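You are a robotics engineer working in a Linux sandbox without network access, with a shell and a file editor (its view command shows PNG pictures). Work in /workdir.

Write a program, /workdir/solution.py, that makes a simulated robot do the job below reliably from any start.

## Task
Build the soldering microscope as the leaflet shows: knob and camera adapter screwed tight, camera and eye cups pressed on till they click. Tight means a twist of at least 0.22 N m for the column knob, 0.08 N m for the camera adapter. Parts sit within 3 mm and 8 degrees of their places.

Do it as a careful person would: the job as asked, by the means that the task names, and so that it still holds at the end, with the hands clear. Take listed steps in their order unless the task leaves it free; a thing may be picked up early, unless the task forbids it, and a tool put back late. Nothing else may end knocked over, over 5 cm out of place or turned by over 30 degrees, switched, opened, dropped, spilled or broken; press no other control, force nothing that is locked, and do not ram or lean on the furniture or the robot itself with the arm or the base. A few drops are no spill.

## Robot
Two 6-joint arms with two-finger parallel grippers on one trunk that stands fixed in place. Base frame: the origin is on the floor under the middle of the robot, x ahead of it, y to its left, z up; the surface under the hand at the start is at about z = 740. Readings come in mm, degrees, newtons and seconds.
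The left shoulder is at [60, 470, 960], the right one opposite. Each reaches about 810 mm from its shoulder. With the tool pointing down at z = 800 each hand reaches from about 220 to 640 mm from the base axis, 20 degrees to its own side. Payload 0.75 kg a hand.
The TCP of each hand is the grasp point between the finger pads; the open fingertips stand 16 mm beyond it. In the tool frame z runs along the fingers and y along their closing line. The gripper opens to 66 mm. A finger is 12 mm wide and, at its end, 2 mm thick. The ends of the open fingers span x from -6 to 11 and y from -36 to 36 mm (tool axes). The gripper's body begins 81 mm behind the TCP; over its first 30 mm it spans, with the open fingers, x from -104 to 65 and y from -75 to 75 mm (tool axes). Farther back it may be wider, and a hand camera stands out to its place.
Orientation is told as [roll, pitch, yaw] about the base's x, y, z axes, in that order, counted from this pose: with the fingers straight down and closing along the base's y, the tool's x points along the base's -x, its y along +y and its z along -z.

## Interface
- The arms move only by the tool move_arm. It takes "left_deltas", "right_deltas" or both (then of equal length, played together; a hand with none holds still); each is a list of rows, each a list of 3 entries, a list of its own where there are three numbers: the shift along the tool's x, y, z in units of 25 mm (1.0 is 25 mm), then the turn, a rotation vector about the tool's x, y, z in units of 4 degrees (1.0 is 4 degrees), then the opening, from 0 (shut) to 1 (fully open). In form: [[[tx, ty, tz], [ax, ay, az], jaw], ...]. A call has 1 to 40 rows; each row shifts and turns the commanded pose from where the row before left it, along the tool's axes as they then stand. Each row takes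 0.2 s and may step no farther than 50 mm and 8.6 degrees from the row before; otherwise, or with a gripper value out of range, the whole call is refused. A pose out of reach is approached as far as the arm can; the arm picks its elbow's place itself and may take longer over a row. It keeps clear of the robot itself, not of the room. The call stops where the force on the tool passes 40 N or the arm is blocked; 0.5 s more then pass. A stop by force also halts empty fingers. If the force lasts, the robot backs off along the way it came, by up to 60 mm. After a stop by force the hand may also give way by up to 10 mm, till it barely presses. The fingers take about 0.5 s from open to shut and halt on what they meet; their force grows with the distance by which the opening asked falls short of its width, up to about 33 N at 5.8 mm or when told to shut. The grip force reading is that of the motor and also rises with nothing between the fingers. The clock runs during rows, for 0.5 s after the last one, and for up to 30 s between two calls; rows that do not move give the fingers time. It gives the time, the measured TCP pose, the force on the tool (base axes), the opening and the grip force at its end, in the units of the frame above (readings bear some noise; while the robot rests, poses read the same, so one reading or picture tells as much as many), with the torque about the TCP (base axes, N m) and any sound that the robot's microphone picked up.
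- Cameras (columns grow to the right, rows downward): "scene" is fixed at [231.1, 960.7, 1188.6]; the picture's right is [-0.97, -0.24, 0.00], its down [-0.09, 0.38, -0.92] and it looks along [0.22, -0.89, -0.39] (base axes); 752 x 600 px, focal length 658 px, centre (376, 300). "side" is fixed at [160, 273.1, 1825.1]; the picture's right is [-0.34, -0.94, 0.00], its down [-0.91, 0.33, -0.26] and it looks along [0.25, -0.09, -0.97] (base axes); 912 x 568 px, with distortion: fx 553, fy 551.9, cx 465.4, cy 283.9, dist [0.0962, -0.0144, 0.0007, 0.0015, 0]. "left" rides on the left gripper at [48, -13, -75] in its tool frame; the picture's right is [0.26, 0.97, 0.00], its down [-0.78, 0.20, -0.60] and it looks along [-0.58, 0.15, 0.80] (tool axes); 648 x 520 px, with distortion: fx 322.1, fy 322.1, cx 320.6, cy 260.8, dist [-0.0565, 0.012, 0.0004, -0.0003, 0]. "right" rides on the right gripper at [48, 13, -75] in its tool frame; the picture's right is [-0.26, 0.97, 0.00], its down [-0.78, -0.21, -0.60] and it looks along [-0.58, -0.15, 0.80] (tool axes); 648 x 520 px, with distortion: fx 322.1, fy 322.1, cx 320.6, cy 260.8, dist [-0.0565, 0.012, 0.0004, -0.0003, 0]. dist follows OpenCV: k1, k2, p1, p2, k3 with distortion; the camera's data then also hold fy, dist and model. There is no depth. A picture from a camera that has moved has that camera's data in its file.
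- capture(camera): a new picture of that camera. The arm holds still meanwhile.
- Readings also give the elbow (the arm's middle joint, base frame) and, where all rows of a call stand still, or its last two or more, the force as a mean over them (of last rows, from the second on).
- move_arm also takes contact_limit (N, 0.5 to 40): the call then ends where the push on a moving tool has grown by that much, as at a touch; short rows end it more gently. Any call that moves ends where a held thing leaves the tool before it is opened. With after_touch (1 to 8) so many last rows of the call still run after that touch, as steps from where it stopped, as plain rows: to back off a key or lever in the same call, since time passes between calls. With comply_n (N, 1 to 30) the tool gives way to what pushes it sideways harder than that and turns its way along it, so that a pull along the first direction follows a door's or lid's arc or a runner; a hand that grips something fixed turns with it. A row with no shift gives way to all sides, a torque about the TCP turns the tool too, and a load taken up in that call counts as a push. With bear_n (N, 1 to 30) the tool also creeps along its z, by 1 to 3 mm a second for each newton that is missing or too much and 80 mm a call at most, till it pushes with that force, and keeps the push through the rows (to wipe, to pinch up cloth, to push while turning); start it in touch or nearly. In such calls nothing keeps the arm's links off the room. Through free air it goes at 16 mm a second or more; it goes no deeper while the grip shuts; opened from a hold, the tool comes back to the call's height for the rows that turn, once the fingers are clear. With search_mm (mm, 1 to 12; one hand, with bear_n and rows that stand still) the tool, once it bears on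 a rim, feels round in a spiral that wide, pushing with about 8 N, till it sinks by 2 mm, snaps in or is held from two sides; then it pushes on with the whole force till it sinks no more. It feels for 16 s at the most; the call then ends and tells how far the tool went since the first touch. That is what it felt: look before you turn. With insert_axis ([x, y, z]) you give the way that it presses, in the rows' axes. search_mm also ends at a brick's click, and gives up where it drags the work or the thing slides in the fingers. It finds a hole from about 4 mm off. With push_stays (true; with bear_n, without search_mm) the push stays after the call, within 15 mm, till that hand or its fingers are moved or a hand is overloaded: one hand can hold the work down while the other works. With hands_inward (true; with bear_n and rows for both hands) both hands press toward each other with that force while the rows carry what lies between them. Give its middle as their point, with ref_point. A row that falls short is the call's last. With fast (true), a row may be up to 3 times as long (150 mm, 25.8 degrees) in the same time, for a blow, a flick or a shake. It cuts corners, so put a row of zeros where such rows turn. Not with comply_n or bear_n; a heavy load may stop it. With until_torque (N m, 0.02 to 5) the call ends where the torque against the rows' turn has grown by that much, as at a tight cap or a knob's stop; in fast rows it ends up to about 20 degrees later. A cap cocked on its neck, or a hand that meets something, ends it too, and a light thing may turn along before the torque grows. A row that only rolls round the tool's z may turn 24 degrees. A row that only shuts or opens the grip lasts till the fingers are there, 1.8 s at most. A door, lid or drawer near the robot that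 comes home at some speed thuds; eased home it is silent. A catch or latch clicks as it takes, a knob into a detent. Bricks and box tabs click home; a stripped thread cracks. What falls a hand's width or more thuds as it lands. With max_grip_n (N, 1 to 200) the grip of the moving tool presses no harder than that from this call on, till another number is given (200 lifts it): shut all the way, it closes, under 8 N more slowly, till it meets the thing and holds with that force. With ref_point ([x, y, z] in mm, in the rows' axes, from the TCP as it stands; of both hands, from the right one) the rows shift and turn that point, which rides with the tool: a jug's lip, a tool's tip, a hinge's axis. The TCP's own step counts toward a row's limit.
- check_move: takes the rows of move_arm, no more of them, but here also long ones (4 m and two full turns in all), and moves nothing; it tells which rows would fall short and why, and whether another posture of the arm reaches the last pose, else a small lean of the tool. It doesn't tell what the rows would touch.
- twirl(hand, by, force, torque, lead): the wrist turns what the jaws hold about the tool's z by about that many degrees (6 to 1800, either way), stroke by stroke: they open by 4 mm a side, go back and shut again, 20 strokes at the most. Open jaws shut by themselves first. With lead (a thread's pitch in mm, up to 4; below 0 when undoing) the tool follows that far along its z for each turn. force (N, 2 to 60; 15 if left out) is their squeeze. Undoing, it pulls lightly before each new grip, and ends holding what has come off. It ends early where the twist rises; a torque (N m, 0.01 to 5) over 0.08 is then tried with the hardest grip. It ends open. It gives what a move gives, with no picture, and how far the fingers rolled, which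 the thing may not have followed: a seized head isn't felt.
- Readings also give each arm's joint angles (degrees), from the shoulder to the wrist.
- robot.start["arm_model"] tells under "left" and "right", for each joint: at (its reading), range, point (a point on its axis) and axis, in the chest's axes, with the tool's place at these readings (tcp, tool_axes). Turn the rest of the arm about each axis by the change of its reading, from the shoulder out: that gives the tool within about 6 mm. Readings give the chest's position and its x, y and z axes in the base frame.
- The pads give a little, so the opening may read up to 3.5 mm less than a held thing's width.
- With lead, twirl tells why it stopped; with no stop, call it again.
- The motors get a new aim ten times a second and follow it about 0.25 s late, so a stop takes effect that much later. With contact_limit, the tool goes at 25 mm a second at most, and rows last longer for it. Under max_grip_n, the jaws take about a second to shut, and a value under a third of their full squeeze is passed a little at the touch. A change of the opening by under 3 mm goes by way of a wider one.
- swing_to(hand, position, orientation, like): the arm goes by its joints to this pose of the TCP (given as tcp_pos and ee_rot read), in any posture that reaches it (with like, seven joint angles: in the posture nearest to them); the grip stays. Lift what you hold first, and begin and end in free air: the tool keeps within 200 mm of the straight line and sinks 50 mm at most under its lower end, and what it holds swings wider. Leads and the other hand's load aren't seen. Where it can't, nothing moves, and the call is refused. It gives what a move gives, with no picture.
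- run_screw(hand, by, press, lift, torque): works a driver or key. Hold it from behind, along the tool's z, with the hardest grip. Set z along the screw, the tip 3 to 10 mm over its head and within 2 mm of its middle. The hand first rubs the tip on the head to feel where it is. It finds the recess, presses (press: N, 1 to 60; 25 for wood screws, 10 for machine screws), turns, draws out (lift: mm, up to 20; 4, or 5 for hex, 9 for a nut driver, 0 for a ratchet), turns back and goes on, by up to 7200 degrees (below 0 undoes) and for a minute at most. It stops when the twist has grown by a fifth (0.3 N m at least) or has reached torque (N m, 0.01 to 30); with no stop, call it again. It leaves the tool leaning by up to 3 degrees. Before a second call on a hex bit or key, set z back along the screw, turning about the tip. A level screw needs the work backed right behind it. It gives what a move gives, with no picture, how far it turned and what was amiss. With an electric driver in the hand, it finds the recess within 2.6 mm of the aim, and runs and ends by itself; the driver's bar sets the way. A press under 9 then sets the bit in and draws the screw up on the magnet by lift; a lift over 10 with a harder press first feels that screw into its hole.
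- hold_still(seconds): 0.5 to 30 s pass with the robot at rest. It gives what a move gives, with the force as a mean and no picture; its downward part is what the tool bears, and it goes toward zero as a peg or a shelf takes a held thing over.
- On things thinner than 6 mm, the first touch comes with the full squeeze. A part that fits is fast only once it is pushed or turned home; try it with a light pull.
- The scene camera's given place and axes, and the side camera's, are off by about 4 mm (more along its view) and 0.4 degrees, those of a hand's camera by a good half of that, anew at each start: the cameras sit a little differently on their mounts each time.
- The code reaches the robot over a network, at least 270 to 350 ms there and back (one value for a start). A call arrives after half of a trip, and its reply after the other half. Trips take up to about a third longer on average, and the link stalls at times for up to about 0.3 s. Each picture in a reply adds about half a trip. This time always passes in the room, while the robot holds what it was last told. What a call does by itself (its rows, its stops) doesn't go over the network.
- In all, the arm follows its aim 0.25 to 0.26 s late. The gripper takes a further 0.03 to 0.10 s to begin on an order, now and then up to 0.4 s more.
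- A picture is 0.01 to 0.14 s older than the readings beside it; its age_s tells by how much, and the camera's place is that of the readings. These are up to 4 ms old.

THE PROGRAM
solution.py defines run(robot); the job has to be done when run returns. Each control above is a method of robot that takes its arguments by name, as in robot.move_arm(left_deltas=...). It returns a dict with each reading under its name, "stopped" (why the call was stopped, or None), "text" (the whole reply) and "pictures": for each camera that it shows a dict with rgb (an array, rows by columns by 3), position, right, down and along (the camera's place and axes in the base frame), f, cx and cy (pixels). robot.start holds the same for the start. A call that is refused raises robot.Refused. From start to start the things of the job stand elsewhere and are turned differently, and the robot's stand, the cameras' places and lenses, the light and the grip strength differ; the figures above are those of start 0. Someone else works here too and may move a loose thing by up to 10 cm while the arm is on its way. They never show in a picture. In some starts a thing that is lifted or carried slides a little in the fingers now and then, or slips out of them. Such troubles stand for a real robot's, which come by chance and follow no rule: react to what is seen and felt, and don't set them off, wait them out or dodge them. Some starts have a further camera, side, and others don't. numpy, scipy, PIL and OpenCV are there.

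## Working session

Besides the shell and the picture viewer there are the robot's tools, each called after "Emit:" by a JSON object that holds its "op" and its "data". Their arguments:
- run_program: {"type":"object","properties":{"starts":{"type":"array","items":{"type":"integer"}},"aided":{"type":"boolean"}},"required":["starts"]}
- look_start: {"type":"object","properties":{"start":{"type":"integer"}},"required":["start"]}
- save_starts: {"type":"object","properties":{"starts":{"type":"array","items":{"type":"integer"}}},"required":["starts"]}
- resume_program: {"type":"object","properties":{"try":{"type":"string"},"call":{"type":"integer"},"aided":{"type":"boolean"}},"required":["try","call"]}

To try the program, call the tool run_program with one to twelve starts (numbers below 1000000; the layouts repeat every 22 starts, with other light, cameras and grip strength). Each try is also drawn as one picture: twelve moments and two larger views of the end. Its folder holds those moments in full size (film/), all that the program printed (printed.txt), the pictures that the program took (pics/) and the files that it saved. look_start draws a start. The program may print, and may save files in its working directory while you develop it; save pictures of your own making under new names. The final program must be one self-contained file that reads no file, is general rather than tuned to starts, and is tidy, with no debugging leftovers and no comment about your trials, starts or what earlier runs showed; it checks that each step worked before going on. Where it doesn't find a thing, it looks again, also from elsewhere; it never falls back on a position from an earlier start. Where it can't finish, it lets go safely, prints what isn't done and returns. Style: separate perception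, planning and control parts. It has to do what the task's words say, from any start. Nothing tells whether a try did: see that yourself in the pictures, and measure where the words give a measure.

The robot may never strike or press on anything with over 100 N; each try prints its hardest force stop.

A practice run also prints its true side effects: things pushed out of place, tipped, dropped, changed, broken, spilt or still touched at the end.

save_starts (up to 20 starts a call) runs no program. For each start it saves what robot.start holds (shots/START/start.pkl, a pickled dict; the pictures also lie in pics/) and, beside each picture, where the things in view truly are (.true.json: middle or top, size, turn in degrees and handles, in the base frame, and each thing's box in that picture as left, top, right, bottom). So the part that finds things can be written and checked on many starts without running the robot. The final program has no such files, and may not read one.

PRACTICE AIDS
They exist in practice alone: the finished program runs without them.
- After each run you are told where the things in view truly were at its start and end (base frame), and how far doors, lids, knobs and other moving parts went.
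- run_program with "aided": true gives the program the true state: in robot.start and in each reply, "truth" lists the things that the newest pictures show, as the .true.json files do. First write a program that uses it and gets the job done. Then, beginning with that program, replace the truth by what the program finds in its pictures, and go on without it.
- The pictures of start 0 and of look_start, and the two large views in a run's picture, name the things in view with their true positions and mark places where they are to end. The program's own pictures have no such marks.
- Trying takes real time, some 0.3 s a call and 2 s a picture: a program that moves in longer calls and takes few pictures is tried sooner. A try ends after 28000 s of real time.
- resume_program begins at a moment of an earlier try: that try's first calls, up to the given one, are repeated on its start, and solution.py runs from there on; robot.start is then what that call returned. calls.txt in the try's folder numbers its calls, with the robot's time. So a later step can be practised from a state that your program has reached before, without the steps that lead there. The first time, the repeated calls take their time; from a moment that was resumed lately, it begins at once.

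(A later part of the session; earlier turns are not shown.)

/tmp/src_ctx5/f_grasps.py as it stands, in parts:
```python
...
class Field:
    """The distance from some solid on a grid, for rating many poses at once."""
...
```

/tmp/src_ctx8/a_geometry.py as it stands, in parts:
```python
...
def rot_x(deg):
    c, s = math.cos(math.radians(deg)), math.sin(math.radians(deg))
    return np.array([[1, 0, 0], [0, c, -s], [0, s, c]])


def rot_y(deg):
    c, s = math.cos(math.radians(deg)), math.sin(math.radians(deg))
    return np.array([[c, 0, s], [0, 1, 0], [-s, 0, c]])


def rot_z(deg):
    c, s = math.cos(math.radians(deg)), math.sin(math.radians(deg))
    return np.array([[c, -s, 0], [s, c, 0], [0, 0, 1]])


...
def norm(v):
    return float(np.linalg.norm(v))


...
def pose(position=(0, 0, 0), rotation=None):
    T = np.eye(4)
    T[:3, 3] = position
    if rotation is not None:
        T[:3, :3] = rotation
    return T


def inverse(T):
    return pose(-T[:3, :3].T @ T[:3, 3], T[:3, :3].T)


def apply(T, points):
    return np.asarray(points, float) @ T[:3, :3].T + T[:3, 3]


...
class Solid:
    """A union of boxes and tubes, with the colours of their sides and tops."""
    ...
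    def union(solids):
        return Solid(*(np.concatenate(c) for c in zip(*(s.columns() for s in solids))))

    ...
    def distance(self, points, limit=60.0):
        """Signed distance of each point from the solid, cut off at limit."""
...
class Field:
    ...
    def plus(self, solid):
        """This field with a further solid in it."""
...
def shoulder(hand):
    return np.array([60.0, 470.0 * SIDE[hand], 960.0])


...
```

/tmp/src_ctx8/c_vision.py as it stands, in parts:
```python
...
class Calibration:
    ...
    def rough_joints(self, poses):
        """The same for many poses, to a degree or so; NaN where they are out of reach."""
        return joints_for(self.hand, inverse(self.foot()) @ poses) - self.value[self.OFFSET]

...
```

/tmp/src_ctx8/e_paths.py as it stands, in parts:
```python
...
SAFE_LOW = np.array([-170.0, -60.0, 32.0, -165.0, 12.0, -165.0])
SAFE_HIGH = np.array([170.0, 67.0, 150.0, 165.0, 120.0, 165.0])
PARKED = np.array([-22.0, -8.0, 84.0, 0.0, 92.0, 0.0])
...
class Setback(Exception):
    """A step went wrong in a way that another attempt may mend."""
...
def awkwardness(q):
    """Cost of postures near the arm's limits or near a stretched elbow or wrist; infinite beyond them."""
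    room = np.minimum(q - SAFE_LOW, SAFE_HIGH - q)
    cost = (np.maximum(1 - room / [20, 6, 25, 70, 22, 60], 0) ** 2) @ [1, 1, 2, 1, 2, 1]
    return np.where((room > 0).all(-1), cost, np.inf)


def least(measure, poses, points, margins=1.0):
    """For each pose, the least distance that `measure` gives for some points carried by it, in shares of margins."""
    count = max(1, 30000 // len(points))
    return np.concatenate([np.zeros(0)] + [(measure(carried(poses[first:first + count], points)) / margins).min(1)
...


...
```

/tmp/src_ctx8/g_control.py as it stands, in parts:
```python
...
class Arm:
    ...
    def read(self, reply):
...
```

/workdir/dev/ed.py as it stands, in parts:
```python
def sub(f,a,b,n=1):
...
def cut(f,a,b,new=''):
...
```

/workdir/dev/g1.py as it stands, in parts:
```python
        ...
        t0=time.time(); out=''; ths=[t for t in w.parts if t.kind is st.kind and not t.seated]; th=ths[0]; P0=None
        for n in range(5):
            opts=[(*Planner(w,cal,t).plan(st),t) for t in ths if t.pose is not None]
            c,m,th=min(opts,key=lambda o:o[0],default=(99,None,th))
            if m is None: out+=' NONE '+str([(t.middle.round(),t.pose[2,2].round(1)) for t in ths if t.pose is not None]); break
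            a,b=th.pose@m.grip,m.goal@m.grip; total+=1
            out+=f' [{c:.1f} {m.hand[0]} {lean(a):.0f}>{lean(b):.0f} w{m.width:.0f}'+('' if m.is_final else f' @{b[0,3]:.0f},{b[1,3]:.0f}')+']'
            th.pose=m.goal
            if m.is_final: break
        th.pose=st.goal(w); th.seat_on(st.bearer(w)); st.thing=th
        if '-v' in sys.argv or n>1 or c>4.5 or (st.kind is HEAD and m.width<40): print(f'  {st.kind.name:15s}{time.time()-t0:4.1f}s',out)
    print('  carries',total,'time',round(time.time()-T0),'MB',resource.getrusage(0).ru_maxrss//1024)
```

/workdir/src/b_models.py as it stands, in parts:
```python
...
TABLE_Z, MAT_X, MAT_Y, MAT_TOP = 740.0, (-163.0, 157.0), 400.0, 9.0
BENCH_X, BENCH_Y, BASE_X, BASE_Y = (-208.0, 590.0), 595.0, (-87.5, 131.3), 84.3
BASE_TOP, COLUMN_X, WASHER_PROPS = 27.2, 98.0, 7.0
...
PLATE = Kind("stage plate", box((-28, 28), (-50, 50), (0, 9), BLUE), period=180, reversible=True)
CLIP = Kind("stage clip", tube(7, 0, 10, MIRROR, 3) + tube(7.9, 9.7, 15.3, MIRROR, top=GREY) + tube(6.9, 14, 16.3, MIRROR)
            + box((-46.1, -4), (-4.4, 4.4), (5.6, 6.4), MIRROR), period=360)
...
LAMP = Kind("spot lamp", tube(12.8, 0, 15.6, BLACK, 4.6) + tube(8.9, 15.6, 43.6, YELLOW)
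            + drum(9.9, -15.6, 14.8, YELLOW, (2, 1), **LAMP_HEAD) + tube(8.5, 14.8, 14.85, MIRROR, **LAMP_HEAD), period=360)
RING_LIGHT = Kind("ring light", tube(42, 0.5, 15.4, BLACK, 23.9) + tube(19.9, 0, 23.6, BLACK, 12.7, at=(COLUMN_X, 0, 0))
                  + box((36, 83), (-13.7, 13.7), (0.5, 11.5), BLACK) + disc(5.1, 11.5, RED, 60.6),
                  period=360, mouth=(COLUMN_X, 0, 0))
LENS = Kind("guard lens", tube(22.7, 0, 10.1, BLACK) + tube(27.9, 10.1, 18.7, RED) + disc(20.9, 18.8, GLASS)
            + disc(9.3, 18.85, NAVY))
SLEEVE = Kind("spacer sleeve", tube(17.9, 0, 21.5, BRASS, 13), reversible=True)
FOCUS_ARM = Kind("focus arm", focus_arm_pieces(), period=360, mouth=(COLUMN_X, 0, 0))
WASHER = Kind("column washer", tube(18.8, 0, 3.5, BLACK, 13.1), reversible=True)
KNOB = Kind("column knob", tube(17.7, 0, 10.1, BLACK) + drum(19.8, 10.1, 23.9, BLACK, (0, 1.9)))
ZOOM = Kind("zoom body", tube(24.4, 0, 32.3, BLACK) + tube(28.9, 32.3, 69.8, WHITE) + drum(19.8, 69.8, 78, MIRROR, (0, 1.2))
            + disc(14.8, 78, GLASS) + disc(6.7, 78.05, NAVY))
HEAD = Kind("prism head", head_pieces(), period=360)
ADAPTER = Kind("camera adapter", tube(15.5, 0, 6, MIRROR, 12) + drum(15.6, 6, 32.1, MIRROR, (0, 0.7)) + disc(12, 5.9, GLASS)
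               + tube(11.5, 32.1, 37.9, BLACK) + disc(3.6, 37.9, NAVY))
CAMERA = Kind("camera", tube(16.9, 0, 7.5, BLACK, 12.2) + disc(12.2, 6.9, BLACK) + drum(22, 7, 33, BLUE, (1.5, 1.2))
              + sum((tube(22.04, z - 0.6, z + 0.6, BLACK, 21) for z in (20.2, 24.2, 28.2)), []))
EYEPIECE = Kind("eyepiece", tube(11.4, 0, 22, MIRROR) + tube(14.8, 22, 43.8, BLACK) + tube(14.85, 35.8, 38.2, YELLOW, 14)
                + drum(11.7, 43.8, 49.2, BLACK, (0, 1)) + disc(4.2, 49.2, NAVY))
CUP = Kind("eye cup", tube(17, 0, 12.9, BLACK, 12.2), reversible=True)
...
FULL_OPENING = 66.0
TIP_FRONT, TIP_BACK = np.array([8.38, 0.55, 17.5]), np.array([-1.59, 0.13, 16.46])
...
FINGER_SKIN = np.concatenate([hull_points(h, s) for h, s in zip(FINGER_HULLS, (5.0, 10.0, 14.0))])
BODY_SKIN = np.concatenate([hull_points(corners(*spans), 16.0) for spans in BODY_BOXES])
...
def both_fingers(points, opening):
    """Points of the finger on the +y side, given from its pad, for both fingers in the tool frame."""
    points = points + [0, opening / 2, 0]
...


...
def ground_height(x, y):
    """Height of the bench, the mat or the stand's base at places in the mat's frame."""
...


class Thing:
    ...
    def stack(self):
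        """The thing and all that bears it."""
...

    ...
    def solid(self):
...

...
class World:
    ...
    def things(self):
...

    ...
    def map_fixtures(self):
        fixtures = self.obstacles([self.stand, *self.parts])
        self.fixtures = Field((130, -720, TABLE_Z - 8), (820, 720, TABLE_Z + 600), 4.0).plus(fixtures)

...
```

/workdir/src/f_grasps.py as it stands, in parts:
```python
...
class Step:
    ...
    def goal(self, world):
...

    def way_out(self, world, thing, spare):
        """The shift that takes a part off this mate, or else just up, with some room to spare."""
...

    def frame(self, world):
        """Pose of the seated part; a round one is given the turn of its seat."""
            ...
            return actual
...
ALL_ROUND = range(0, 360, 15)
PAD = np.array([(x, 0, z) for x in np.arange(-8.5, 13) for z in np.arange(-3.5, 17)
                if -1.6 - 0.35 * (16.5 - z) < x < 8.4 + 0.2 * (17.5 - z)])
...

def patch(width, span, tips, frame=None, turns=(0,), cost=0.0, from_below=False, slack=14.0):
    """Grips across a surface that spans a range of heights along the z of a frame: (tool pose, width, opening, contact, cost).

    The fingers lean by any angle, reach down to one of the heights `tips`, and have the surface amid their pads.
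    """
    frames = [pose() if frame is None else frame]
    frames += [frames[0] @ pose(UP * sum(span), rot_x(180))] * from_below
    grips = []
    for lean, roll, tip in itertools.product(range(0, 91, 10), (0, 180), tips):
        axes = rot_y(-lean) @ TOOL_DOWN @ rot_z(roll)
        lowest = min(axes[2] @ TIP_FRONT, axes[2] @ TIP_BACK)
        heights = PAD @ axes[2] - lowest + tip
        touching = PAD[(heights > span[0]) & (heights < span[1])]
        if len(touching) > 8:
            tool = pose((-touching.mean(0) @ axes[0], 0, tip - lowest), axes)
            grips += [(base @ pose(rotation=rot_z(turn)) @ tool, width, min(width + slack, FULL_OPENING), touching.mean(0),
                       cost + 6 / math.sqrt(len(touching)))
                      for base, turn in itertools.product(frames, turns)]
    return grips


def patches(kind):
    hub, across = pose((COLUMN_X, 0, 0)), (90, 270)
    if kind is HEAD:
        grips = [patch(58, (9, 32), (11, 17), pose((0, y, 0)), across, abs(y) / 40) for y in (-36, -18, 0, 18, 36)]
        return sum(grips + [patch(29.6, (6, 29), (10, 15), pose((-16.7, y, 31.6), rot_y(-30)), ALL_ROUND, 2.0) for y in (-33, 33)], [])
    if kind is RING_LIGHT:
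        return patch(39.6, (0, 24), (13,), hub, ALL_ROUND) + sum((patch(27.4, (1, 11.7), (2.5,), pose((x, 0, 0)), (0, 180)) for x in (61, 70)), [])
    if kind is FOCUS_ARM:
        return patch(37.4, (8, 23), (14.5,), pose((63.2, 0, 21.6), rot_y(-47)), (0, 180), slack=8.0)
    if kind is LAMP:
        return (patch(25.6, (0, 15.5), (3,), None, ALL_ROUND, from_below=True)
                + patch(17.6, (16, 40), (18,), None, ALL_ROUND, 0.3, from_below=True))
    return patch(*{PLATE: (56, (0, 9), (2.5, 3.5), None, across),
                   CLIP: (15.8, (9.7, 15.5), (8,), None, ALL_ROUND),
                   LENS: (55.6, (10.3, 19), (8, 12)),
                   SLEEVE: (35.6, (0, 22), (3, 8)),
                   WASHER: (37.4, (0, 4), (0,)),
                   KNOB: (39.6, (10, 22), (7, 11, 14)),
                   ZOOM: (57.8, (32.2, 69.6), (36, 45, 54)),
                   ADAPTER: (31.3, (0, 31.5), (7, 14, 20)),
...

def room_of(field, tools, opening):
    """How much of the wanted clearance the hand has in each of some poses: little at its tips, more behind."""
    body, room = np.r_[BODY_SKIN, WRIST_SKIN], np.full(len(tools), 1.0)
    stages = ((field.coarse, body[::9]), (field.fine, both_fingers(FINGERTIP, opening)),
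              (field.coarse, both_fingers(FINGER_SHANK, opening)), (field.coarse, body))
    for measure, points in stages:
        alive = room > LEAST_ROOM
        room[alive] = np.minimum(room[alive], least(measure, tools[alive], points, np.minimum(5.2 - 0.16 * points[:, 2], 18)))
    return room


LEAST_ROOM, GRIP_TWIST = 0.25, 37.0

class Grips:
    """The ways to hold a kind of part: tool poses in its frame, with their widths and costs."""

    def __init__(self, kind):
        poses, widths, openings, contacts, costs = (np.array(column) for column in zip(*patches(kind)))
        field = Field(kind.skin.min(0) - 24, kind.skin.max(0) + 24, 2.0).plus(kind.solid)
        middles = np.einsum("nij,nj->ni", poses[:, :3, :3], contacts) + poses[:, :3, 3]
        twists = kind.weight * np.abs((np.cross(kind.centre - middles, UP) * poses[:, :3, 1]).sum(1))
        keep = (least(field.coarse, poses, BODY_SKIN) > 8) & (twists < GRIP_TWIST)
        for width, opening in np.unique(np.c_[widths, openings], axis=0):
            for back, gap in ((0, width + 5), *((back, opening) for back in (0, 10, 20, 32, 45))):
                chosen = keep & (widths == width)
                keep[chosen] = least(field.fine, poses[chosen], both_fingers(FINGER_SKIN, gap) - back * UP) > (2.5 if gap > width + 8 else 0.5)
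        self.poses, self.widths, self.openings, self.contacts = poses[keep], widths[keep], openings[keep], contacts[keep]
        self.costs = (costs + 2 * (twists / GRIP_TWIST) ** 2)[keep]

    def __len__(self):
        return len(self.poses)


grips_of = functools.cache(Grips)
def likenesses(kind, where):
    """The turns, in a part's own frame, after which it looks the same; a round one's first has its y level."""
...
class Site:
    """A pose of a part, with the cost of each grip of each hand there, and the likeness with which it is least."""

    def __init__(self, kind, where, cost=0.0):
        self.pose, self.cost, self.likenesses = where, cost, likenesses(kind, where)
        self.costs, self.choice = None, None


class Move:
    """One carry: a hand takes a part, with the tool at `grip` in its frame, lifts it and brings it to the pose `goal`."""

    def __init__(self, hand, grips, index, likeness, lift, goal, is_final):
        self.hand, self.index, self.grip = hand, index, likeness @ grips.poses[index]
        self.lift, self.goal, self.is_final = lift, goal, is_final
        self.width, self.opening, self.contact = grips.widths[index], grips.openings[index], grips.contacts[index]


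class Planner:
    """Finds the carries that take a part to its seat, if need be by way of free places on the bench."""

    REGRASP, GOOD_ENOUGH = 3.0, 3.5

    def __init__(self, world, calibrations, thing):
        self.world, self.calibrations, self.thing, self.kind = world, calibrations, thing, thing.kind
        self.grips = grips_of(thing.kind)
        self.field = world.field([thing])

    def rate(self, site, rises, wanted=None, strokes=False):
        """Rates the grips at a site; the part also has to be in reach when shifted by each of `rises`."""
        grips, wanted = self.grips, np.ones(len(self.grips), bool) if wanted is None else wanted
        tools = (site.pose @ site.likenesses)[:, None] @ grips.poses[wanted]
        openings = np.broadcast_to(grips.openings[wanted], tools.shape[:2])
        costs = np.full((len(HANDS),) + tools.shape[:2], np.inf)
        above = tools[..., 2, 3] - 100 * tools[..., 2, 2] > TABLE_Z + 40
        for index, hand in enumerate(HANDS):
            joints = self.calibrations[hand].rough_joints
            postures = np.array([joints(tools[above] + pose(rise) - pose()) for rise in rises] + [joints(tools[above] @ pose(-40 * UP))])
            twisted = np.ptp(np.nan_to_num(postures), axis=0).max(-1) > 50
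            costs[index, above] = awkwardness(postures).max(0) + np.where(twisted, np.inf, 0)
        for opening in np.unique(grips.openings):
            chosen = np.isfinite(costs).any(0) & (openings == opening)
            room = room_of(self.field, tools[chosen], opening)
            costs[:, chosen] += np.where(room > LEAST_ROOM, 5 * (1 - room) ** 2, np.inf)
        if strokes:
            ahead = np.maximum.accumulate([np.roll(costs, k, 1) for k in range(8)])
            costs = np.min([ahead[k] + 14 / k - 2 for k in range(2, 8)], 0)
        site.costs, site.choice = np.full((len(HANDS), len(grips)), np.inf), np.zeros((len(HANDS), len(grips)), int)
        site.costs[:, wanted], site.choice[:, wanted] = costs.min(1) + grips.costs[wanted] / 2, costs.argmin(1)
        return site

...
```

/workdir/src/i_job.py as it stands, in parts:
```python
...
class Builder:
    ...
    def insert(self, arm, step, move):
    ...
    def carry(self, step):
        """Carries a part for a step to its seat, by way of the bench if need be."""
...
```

```bash
cd /workdir && python - <<'EOF'
import sys; sys.path.insert(0,'dev')
from ed import *
F='src/f_grasps.py'
cut(F,'def patch(width','def room_of(','''def patch(width, span, tips, frame=None, turns=(0,), cost=0.0, from_below=False, slack=14.0):
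    """Grips across a surface that spans a range of heights along the z of a frame: (tool pose, width, opening, contact, cost).

    The fingers lean by any angle and reach down to one of the heights `tips`. They have the surface amid their
    pads or, at some cost, near their ends.
    """
    frames = [pose() if frame is None else frame]
    frames += [frames[0] @ pose(UP * sum(span), rot_x(180))] * from_below
    grips = []
    for lean, roll, tip in itertools.product(range(0, 91, 10), (0, 180), tips):
        axes = rot_y(-lean) @ TOOL_DOWN @ rot_z(roll)
        lowest = min(axes[2] @ TIP_FRONT, axes[2] @ TIP_BACK)
        heights, before = PAD @ axes[2] - lowest + tip, -99.0
        for start, shallow in ((-4, 0.0), (10, 0.8), (14, 2.0)):
            touching = PAD[(heights > span[0]) & (heights < span[1]) & (PAD[:, 2] > start)]
            if len(touching) > 8 and touching.mean(0) @ axes[0] > before + 2:
                before = touching.mean(0) @ axes[0]
                tool = pose((-before, 0, tip - lowest), axes)
                grips += [(base @ pose(rotation=rot_z(turn)) @ tool, width, min(width + slack, FULL_OPENING), touching.mean(0),
                           cost + shallow + 6 / math.sqrt(len(touching)))
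                          for base, turn in itertools.product(frames, turns)]
    return grips


def patches(kind):
    along, across = (0, 180), (90, 270)
    if kind is HEAD:
        grips = [patch(58, (9, 32), (11, 17), pose((0, y, 0)), across) for y in (-18, 0, 18)]
        grips += [patch(29.6, (6, 29), (10, 15), pose((-16.7, y, 31.6), rot_y(-30)), ALL_ROUND, 2.0) for y in (-33, 33)]
    elif kind is RING_LIGHT:
        grips = [patch(27.4, (1, 11.7), (2.5,), pose((x, 0, 0)), along) for x in (61, 70)]
        grips += [patch(18.1, (1, 15.4), (5, 9), pose(rot_z(turn) @ (0, 33, 0), rot_z(turn)), along, 3.0, slack=10.0)
                  for turn in (0, -20, -40, 180, 200, 220)]
    elif kind is FOCUS_ARM:
        grips = [patch(37.4, (8, 23), (14.5,), pose((63.2, 0, 21.6), rot_y(-47)), along, slack=8.0)]
    elif kind is LAMP:
        grips = [patch(25.6, (0, 15.5), (3,), None, ALL_ROUND, from_below=True),
                 patch(17.6, (16, 40), (18,), None, ALL_ROUND, 0.3, from_below=True)]
    else:
        grips = [patch(*{PLATE: (56, (0, 9), (2.5, 3.5), None, across),
                         CLIP: (15.8, (9.7, 15.5), (8, 10.5), None, ALL_ROUND),
                         LENS: (55.6, (10.3, 19), (8, 12)),
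                         SLEEVE: (35.6, (0, 22), (3, 8, 13)),
                         WASHER: (37.4, (-0.5, 4.5), (1,)),
                         KNOB: (39.6, (10, 22), (7, 11, 14)),
                         ZOOM: (57.8, (32.2, 69.6), (36, 45, 54)),
                         ADAPTER: (31.3, (0, 31.5), (7, 14, 20)),
                         CAMERA: (44, (8.5, 32), (8, 14, 19)),
                         EYEPIECE: (29.7, (22, 43.8), (21, 26, 30)),
                         CUP: (34, (0, 13), (1.5, 3, 7))}[kind], from_below=not kind.reversible)]
    return sum(grips, [])


''')
cut(F,'class Grips:','    def __len__','''class Grips:
    """The ways to hold a kind of part: tool poses in its frame, with their widths and costs.

    The part's weight twists a grip about its closing line by the share of `levers` that is upright.
    """

    def __init__(self, kind):
        poses, widths, openings, contacts, costs = (np.array(column) for column in zip(*patches(kind)))
        field = Field(kind.skin.min(0) - 24, kind.skin.max(0) + 24, 2.0).plus(kind.solid)
        keep = least(field.coarse, poses, BODY_SKIN) > 8
        for width, opening in np.unique(np.c_[widths, openings], axis=0):
            for back, gap in ((0, width + 5), *((back, opening) for back in (0, 10, 20, 32, 45))):
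                chosen = keep & (widths == width)
                keep[chosen] = least(field.fine, poses[chosen], both_fingers(FINGER_SKIN, gap) - back * UP) > (2.5 if gap > width + 12 else 0.5)
        self.poses, self.widths, self.openings, self.contacts = poses[keep], widths[keep], openings[keep], contacts[keep]
        middles = np.einsum("nij,nj->ni", self.poses[:, :3, :3], self.contacts) + self.poses[:, :3, 3]
        self.costs, self.levers = costs[keep], kind.weight / GRIP_TWIST * np.cross(self.poses[:, :3, 1], kind.centre - middles)

''')
cut(F,'class Move:',None,'''class Move:
    """One carry: a hand takes a part, with the tool at `grip` in its frame, lifts it and brings it to the pose `goal`."""

    def __init__(self, thing, source, site, choice, lift, is_final):
        grips, taken, left = grips_of(thing.kind), source.likenesses[source.choice[choice]], site.likenesses[site.choice[choice]]
        self.thing, self.hand, self.index, self.lift, self.is_final = thing, HANDS[choice[0]], choice[1], lift, is_final
        self.grip, self.goal = taken @ grips.poses[self.index], site.pose @ left @ inverse(taken)
        self.width, self.opening, self.contact = grips.widths[self.index], grips.openings[self.index], grips.contacts[self.index]


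class Bench:
    """The free ground round the stand, on a grid in the mat's frame."""

    CELL = 8.0

    def __init__(self, world, without):
        self.mat = world.mat.pose
        x, y = np.meshgrid(np.arange(BENCH_X[0] + 6, 200, self.CELL), np.arange(-BENCH_Y + 25, BENCH_Y - 25, self.CELL), indexing="ij")
        self.spots = np.stack([x, y, ground_height(x, y)], -1)
        places = apply(self.mat, self.spots + 5 * UP)
        others = [t.solid for t in world.things() if t not in (*without, world.mat)] + world.clutter
        self.room = Solid.union(others).distance(places.reshape(-1, 3), 50.0).reshape(x.shape).astype(np.float32)
        self.room[(self.spots[..., 2] == BASE_TOP) | (cv2.morphologyEx(self.spots[..., 2], cv2.MORPH_GRADIENT, np.ones((3, 3))) > 0)] = 0
        left, right = (np.linalg.norm((places - shoulder(hand))[..., :2], axis=-1) for hand in HANDS)
        self.zones = np.maximum(left, right) / 50, np.abs(left - 470) / 120, np.abs(right - 470) / 120
        self.middle = places.reshape(-1, 3)[self.zones[0].argmin()] + (70, 0, 0)

    def places(self, kind, axes, counts):
        """Poses of a part, turned by `axes`, on level ground: so many within reach of both hands, of the left and of the right."""
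        skin = (kind.skin - kind.middle) @ axes.T
        half = math.ceil(kind.radius / self.CELL)
        footprint = np.zeros((2 * half + 1,) * 2, np.uint8)
        cv2.fillConvexPoly(footprint, cv2.convexHull(np.rint(skin[:, 1::-1] / self.CELL + half).astype(np.int32)), 1)
        room = cv2.erode(self.room, footprint, borderValue=0)
        for zone, count in zip(self.zones, counts):
            costs = np.where(room > 9, zone - room / 22, np.inf)
            for _ in range(count):
                if np.isfinite(costs.min()):
                    spot = self.spots.reshape(-1, 3)[costs.argmin()]
                    costs[np.linalg.norm(self.spots - spot, axis=-1) < 45] = np.inf
                    yield self.mat @ pose(spot - skin[:, 2].min() * UP - axes @ kind.middle, axes)


class Planner:
    """Finds the carries that take a part to its seat, if need be by way of free places on the bench."""

    REGRASP, GOOD_ENOUGH, TOLERABLE = 3.0, 4.0, 11.0
    LIFTS = (0 * UP, 50 * UP)

    def __init__(self, world, calibrations, thing, ignored=()):
        self.world, self.calibrations, self.thing, self.kind = world, calibrations, thing, thing.kind
        self.grips, self.without = grips_of(thing.kind), [thing, *ignored]
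        self.field = world.field(self.without)

    @functools.cached_property
    def bench(self):
        return Bench(self.world, self.without)

    @property
    def other_rests(self):
        """Besides upright, the rests that are most like how the part lies, and on a side rather than upside down."""
        rests = [] if self.kind.reversible else self.kind.rests[1:]
        return sorted(rests, key=lambda rest: norm(rest[2] - self.thing.pose[2, :3]) + 3 * abs(rest[2, 2]))[:2]

    def rate(self, site, rises=LIFTS, wanted=True, strokes=False):
        """Rates the grips at a site; the part also has to be in reach when shifted by each of `rises`."""
        grips, frames = self.grips, site.pose @ site.likenesses
        twists = np.abs(frames[:, 2, :3] @ grips.levers.T)
        wanted = wanted & (twists.min(0) < 1)
        tools, twists = frames[:, None] @ grips.poses[wanted], twists[:, wanted]
        openings = np.broadcast_to(grips.openings[wanted], twists.shape)
        costs = np.full((len(HANDS),) + twists.shape, np.inf)
        for index, hand in enumerate(HANDS):
            wrists = tools[..., :3, 3] - WRIST_TO_TCP * tools[..., :3, 2]
            chosen = (twists < 1) & (wrists[..., 2] > TABLE_Z + 70) & (np.linalg.norm(wrists - shoulder(hand), axis=-1) < 625)
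            if chosen.any():
                poses = np.array([tools[chosen] + pose(rise) - pose() for rise in rises] + [tools[chosen] @ pose(-40 * UP)])
                postures = self.calibrations[hand].rough_joints(poses)
                twisted = np.ptp(np.nan_to_num(postures), axis=0).max(-1) > 50
                costs[index, chosen] = awkwardness(postures).max(0) + twists[chosen] ** 2 + np.where(twisted, np.inf, 0)
        for opening in np.unique(grips.openings):
            chosen = np.isfinite(costs).any(0) & (openings == opening)
            room = room_of(self.field, tools[chosen] + pose(site.leeway) - pose(), opening)
            costs[:, chosen] += np.where(room > LEAST_ROOM, 5 * (1 - room) ** 2, np.inf)
        if strokes:
            ahead = np.maximum.accumulate([np.roll(costs, k, 1) for k in range(8)])
            costs = np.min([ahead[k] + 14 / k - 2 for k in range(2, 8)], 0)
        site.costs, site.choice = np.full((len(HANDS), len(grips)), np.inf), np.zeros((len(HANDS), len(grips)), int)
        site.costs[:, wanted], site.choice[:, wanted] = costs.min(1) + grips.costs[wanted] / 2, costs.argmin(1)
        return site

    def source(self, lift):
        """The site where the part is; grips like those that have failed cost more."""
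        source = self.rate(Site(self.kind, self.thing.pose), (0 * UP, lift))
        for failed in self.thing.shunned:
            alike = (self.grips.poses[:, :3, :3] * self.grips.poses[failed.index, :3, :3]).sum((1, 2)) - 3
            source.costs[HANDS.index(failed.hand)] += 2.5 * np.exp(6 * alike)
        return source

    def stops(self, rests, wanted=True, leeway=0.0):
        """Rated sites where the part can be set down."""
        sites = []
        for rest in rests:
            alike = self.kind.is_round and abs(rest[2, 2]) > 0.99
            for yaw in range(0, 1 if alike else int(self.kind.period or 360), 30):
                sites += [self.rate(Site(self.kind, place, self.REGRASP + 2 * (rest[2, 2] < 0.99), leeway * UP), wanted=wanted)
                          for place in self.bench.places(self.kind, rot_z(yaw) @ rest, (7, 3, 3) if alike else (3, 1, 1))]
        return sites

    def best_carry(self, source, options, lift, target=None):
        """The least cost and its carry, given sites with the cost of each grip from there on; no carry if it is infinite."""
        cost, site, costs = min((((source.costs + costs).min(), site, costs) for site, costs in options),
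                                key=lambda option: option[0], default=(np.inf, None, None))
        if np.isinf(cost):
            return cost, None
        return cost, Move(self.thing, source, site, np.unravel_index((source.costs + costs).argmin(), costs.shape), lift, site is target)

    def plan(self, step):
        """The cost of the best way to the seat of a step, and its first carry."""
        seat, lift = step.goal(self.world), step.way_out(self.world, self.thing, 25.0)
        source, target = self.source(lift), Site(self.kind, seat, leeway=step.drop * seat[:3, 2])
        self.rate(target, (0 * UP, (step.travel + 25) * seat[:3, 2]), strokes=step.pitch > 0)
        usable = np.isfinite(np.minimum(source.costs, target.costs)).any(0)
        options, onward, upright = [(target, target.costs)], target.costs, self.kind.rests[:1]
        for rests, wanted, rounds, enough in ((upright, usable, 1, self.GOOD_ENOUGH), (upright + self.other_rests, True, 3, self.TOLERABLE)):
            if (source.costs + onward).min() > enough and np.isfinite(source.costs.min() + target.costs.min()):
                stops = self.stops(rests, wanted)
                for _ in range(rounds):
                    options += [(site, site.costs + site.cost + (site.costs + onward).min()) for site in stops]
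                    onward = np.min([costs for _, costs in options], 0)
        return self.best_carry(source, options, lift, target)

    def make_way(self, step):
        """A carry that takes a loose part out of the way, where that opens a way to the seat; else None."""
        points = np.array([self.thing.middle, self.bench.middle, step.goal(self.world)[:3, 3]])
        others = [t for t in self.world.parts if t.pose is not None and not t.seated and t is not self.thing]
        others.sort(key=lambda t: t.solid.distance(points, 999).min())
        for count in range(1, min(len(others), 8) + 1):
            if Planner(self.world, self.calibrations, self.thing, others[:count]).plan(step)[1] is not None:
                moves = (Planner(self.world, self.calibrations, t).set_aside(points) for t in others[count - 1::-1])
                return next(filter(None, moves), None)
        return None

    def set_aside(self, points):
        """A carry to a place well away from some points, best on the side of the hand that is nearer the stand."""
        source = self.source(self.LIFTS[1])
        far = np.array([[norm(self.world.stand.middle - shoulder(hand)) / 100] for hand in HANDS])
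        stops = self.stops(self.kind.rests[:1] + self.other_rests[:1], np.isfinite(source.costs).any(0))
        options = [(site, site.costs + site.cost + far) for site in stops if np.linalg.norm(points - site.pose[:3, 3], axis=1).min() > 150]
        return self.best_carry(source, options, self.LIFTS[1])[1]

    def put_away(self, hand, place, opening):
        """A pose on the bench at which a hand can leave the part, which it holds at a place in its tool frame."""
        self.grips = copy.copy(self.grips)
        self.grips.poses, self.grips.openings = inverse(place)[None], np.array([opening])
        self.grips.costs, self.grips.levers = np.zeros(1), np.zeros((1, 3))
        sites, hand = self.stops(self.kind.rests[:1] + self.other_rests, leeway=5.0), HANDS.index(hand)
        site = min(sites, key=lambda site: site.cost + site.costs[hand, 0], default=None)
        if site is None or np.isinf(site.costs[hand, 0]):
            raise Setback(f"there is no room to put the {self.kind.name} down")
        return site.pose @ site.likenesses[site.choice[hand, 0]]
''')
sub(F,'''    """A pose of a part, with the cost of each grip of each hand there, and the likeness with which it is least."""

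    def __init__(self, kind, where, cost=0.0):
        self.pose, self.cost, self.likenesses = where, cost, likenesses(kind, where)''','''    """A pose of a part, with the cost of each grip of each hand there, and the likeness with which it is least.

    The fingers may let go short of it by `leeway`.
    """

    def __init__(self, kind, where, cost=0.0, leeway=0 * UP):
        self.pose, self.cost, self.leeway, self.likenesses = where, cost, leeway, likenesses(kind, where)''')
sub('src/e_paths.py','SAFE_HIGH = np.array([170.0, 67.0,','SAFE_HIGH = np.array([170.0, 69.2,')
sub('src/e_paths.py','[20, 6, 25, 70, 22, 60], 0) ** 2) @ [1, 1, 2, 1, 2, 1]','[20, 7, 25, 70, 22, 60], 0) ** 2) @ [1, 2, 2, 1, 2, 1]')
sub('src/b_models.py','Field((130, -720, TABLE_Z - 8), (820, 720, TABLE_Z + 600), 4.0)','Field((130, -860, TABLE_Z - 8), (850, 760, TABLE_Z + 540), 4.0)')
s=open('dev/g1.py').read()
s=s.replace('''            if m is None: out+=' NONE''','''            if m is None:
                m=next(filter(None,(Planner(w,cal,t).make_way(st) for t in ths if t.pose is not None)),None)
                if m is not None: out+=f' CLEAR {m.thing.kind.name} {m.hand[0]} @{m.goal[0,3]:.0f},{m.goal[1,3]:.0f}'; m.thing.pose=m.goal; total+=1; continue
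            if m is None: out+=' NONE''').replace('range(5)','range(8)').replace("f' @{b[0,3]:.0f},{b[1,3]:.0f}')","f' @{b[0,3]:.0f},{b[1,3]:.0f} z{m.goal[2,2]:.1f}')").replace('n>1 or c>4.5 or (st.kind is HEAD and m.width<40)','n>1 or c>4.5')
open('dev/g1.py','w').write(s)
EOF
cd dev; python g1.py -g 3;  (python g1.py -odd > /tmp/g_odd.txt 2>&1 &) ; python g1.py -even > /tmp/g_even.txt 2>&1; while pgrep -f "g1.py -odd" >/dev/null; do sleep 2; done; cat /tmp/g_even.txt /tmp/g_odd.txt
```

```text
stage plate 156 156 0.2 | stage clip 3792 2087 2.9 | spot lamp 3936 2768 3.2 | ring light 1128 330 0.7 | guard lens 178 178 0.2 | spacer sleeve 126 126 0.2 | focus arm 84 46 0.2 | column washer 34 34 0.1 | column knob 272 272 0.4 | zoom body 252 252 0.4 | prism head 4488 3283 4.6 | camera adapter 250 250 0.4 | camera 252 252 0.5 | eyepiece 256 256 0.4 | eye cup 121 121 0.2 | 450 275
== 3 [ 551. -115.  740.] 
  stage clip      8.6s  [16.4 l 7>6 w16 @401,84 z0.1] [9.0 l 45>40 w16 @350,-17 z1.0] [0.9 r 40>40 w16]
  carries 24 time 38 MB 215
== 0 [504.  40. 740.] 
  stage clip     68.2s  NONE [(array([328., 296., 755.]), np.float64(-1.0))]
  ring light      2.8s  [4.6 l 40>40 w27]
  column knob     3.3s  [5.1 l 50>50 w40]
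  prism head      8.2s  [5.7 r 58>58 w30]
  camera adapter  2.3s  [5.3 r 50>50 w31]
  carries 18 time 113 MB 221
== 2 [504. -58. 740.] 
  spot lamp       6.5s  CLEAR ring light l @389,186 [6.5 l 41>40 w26 @361,-42 z1.0] [0.5 l 40>40 w26]
  ring light      2.4s  [5.0 l 50>50 w18]
  carries 22 time 20 MB 223
== 7 [450.  41. 740.] 
  column knob     2.3s  [4.8 r 60>60 w40]
  prism head      2.9s  [5.0 r 42>42 w30]
  carries 20 time 24 MB 223
== 9 [454. -11. 740.] 
  ring light      2.3s  [4.9 l 40>40 w18]
  carries 19 time 17 MB 223
== 12 [400. -11. 740.] 
  carries 19 time 8 MB 223
== 16 [551.  39. 740.] 
  spot lamp       7.0s  [14.3 l 34>36 w26 @454,192 z-0.1] [4.7 l 45>50 w26 @410,-0 z1.0] [0.4 l 40>40 w26]
  ring light      1.2s  [5.4 l 40>40 w18]
  column washer   1.2s  [10.9 r 0>0 w37 @415,-86 z1.0] [5.1 l 50>50 w37]
  column knob     2.9s  [8.3 r 30>30 w40 @408,-3 z1.0] [4.9 l 60>60 w40]
  carries 28 time 43 MB 223
== 21 [ 551. -114.  740.] 
  stage plate     5.1s  CLEAR stage clip r @525,-385 [6.4 l 40>40 w56 @476,37 z1.0] [1.8 r 40>40 w56]
  camera adapter  0.8s  [7.3 r 50>50 w31]
  carries 26 time 27 MB 228
== 1 [503.  40. 740.] 
  ring light      2.5s  [4.5 l 30>30 w18]
  prism head      7.3s  [5.1 r 42>42 w30]
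  camera adapter  2.2s  [5.8 r 60>60 w31]
  carries 23 time 50 MB 193
== 3 [ 551. -115.  740.] 
  stage clip      7.9s  [16.4 l 7>6 w16 @401,84 z0.1] [9.0 l 45>40 w16 @350,-17 z1.0] [0.9 r 40>40 w16]
  carries 24 time 33 MB 216
== 8 [ 452. -211.  740.] 
  carries 22 time 18 MB 222
== 11 [ 452. -109.  740.] 
  spot lamp       2.8s  NONE [(array([ 657., -110.,  751.]), np.float64(-0.1))]
  zoom body       2.7s  [4.6 r 41>120 w58]
  carries 23 time 27 MB 222
== 13 [ 454. -109.  740.] 
  ring light      1.8s  [5.6 r 50>50 w18]
  carries 21 time 14 MB 222
== 20 [506.  37. 740.] 
  stage clip      3.1s  NONE [(array([686., 316., 746.]), np.float64(0.2))]
  ring light      2.0s  [5.1 l 30>30 w18]
  column knob     2.4s  [6.0 r 44>60 w40]
  camera adapter  0.9s  [7.7 r 50>50 w31]
  carries 19 time 19 MB 222
```

```bash
cd /workdir && ls && wc -l src/*.py
```

```text
dev
pics
runs
shots
solution.py
src
start0
view
   365 src/a_geometry.py
   303 src/b_models.py
   506 src/c_vision.py
   363 src/d_detect.py
   126 src/e_paths.py
   337 src/f_grasps.py
   200 src/g_control.py
   187 src/h_scene.py
    12 src/head.py
   368 src/i_job.py
  2767 total
```

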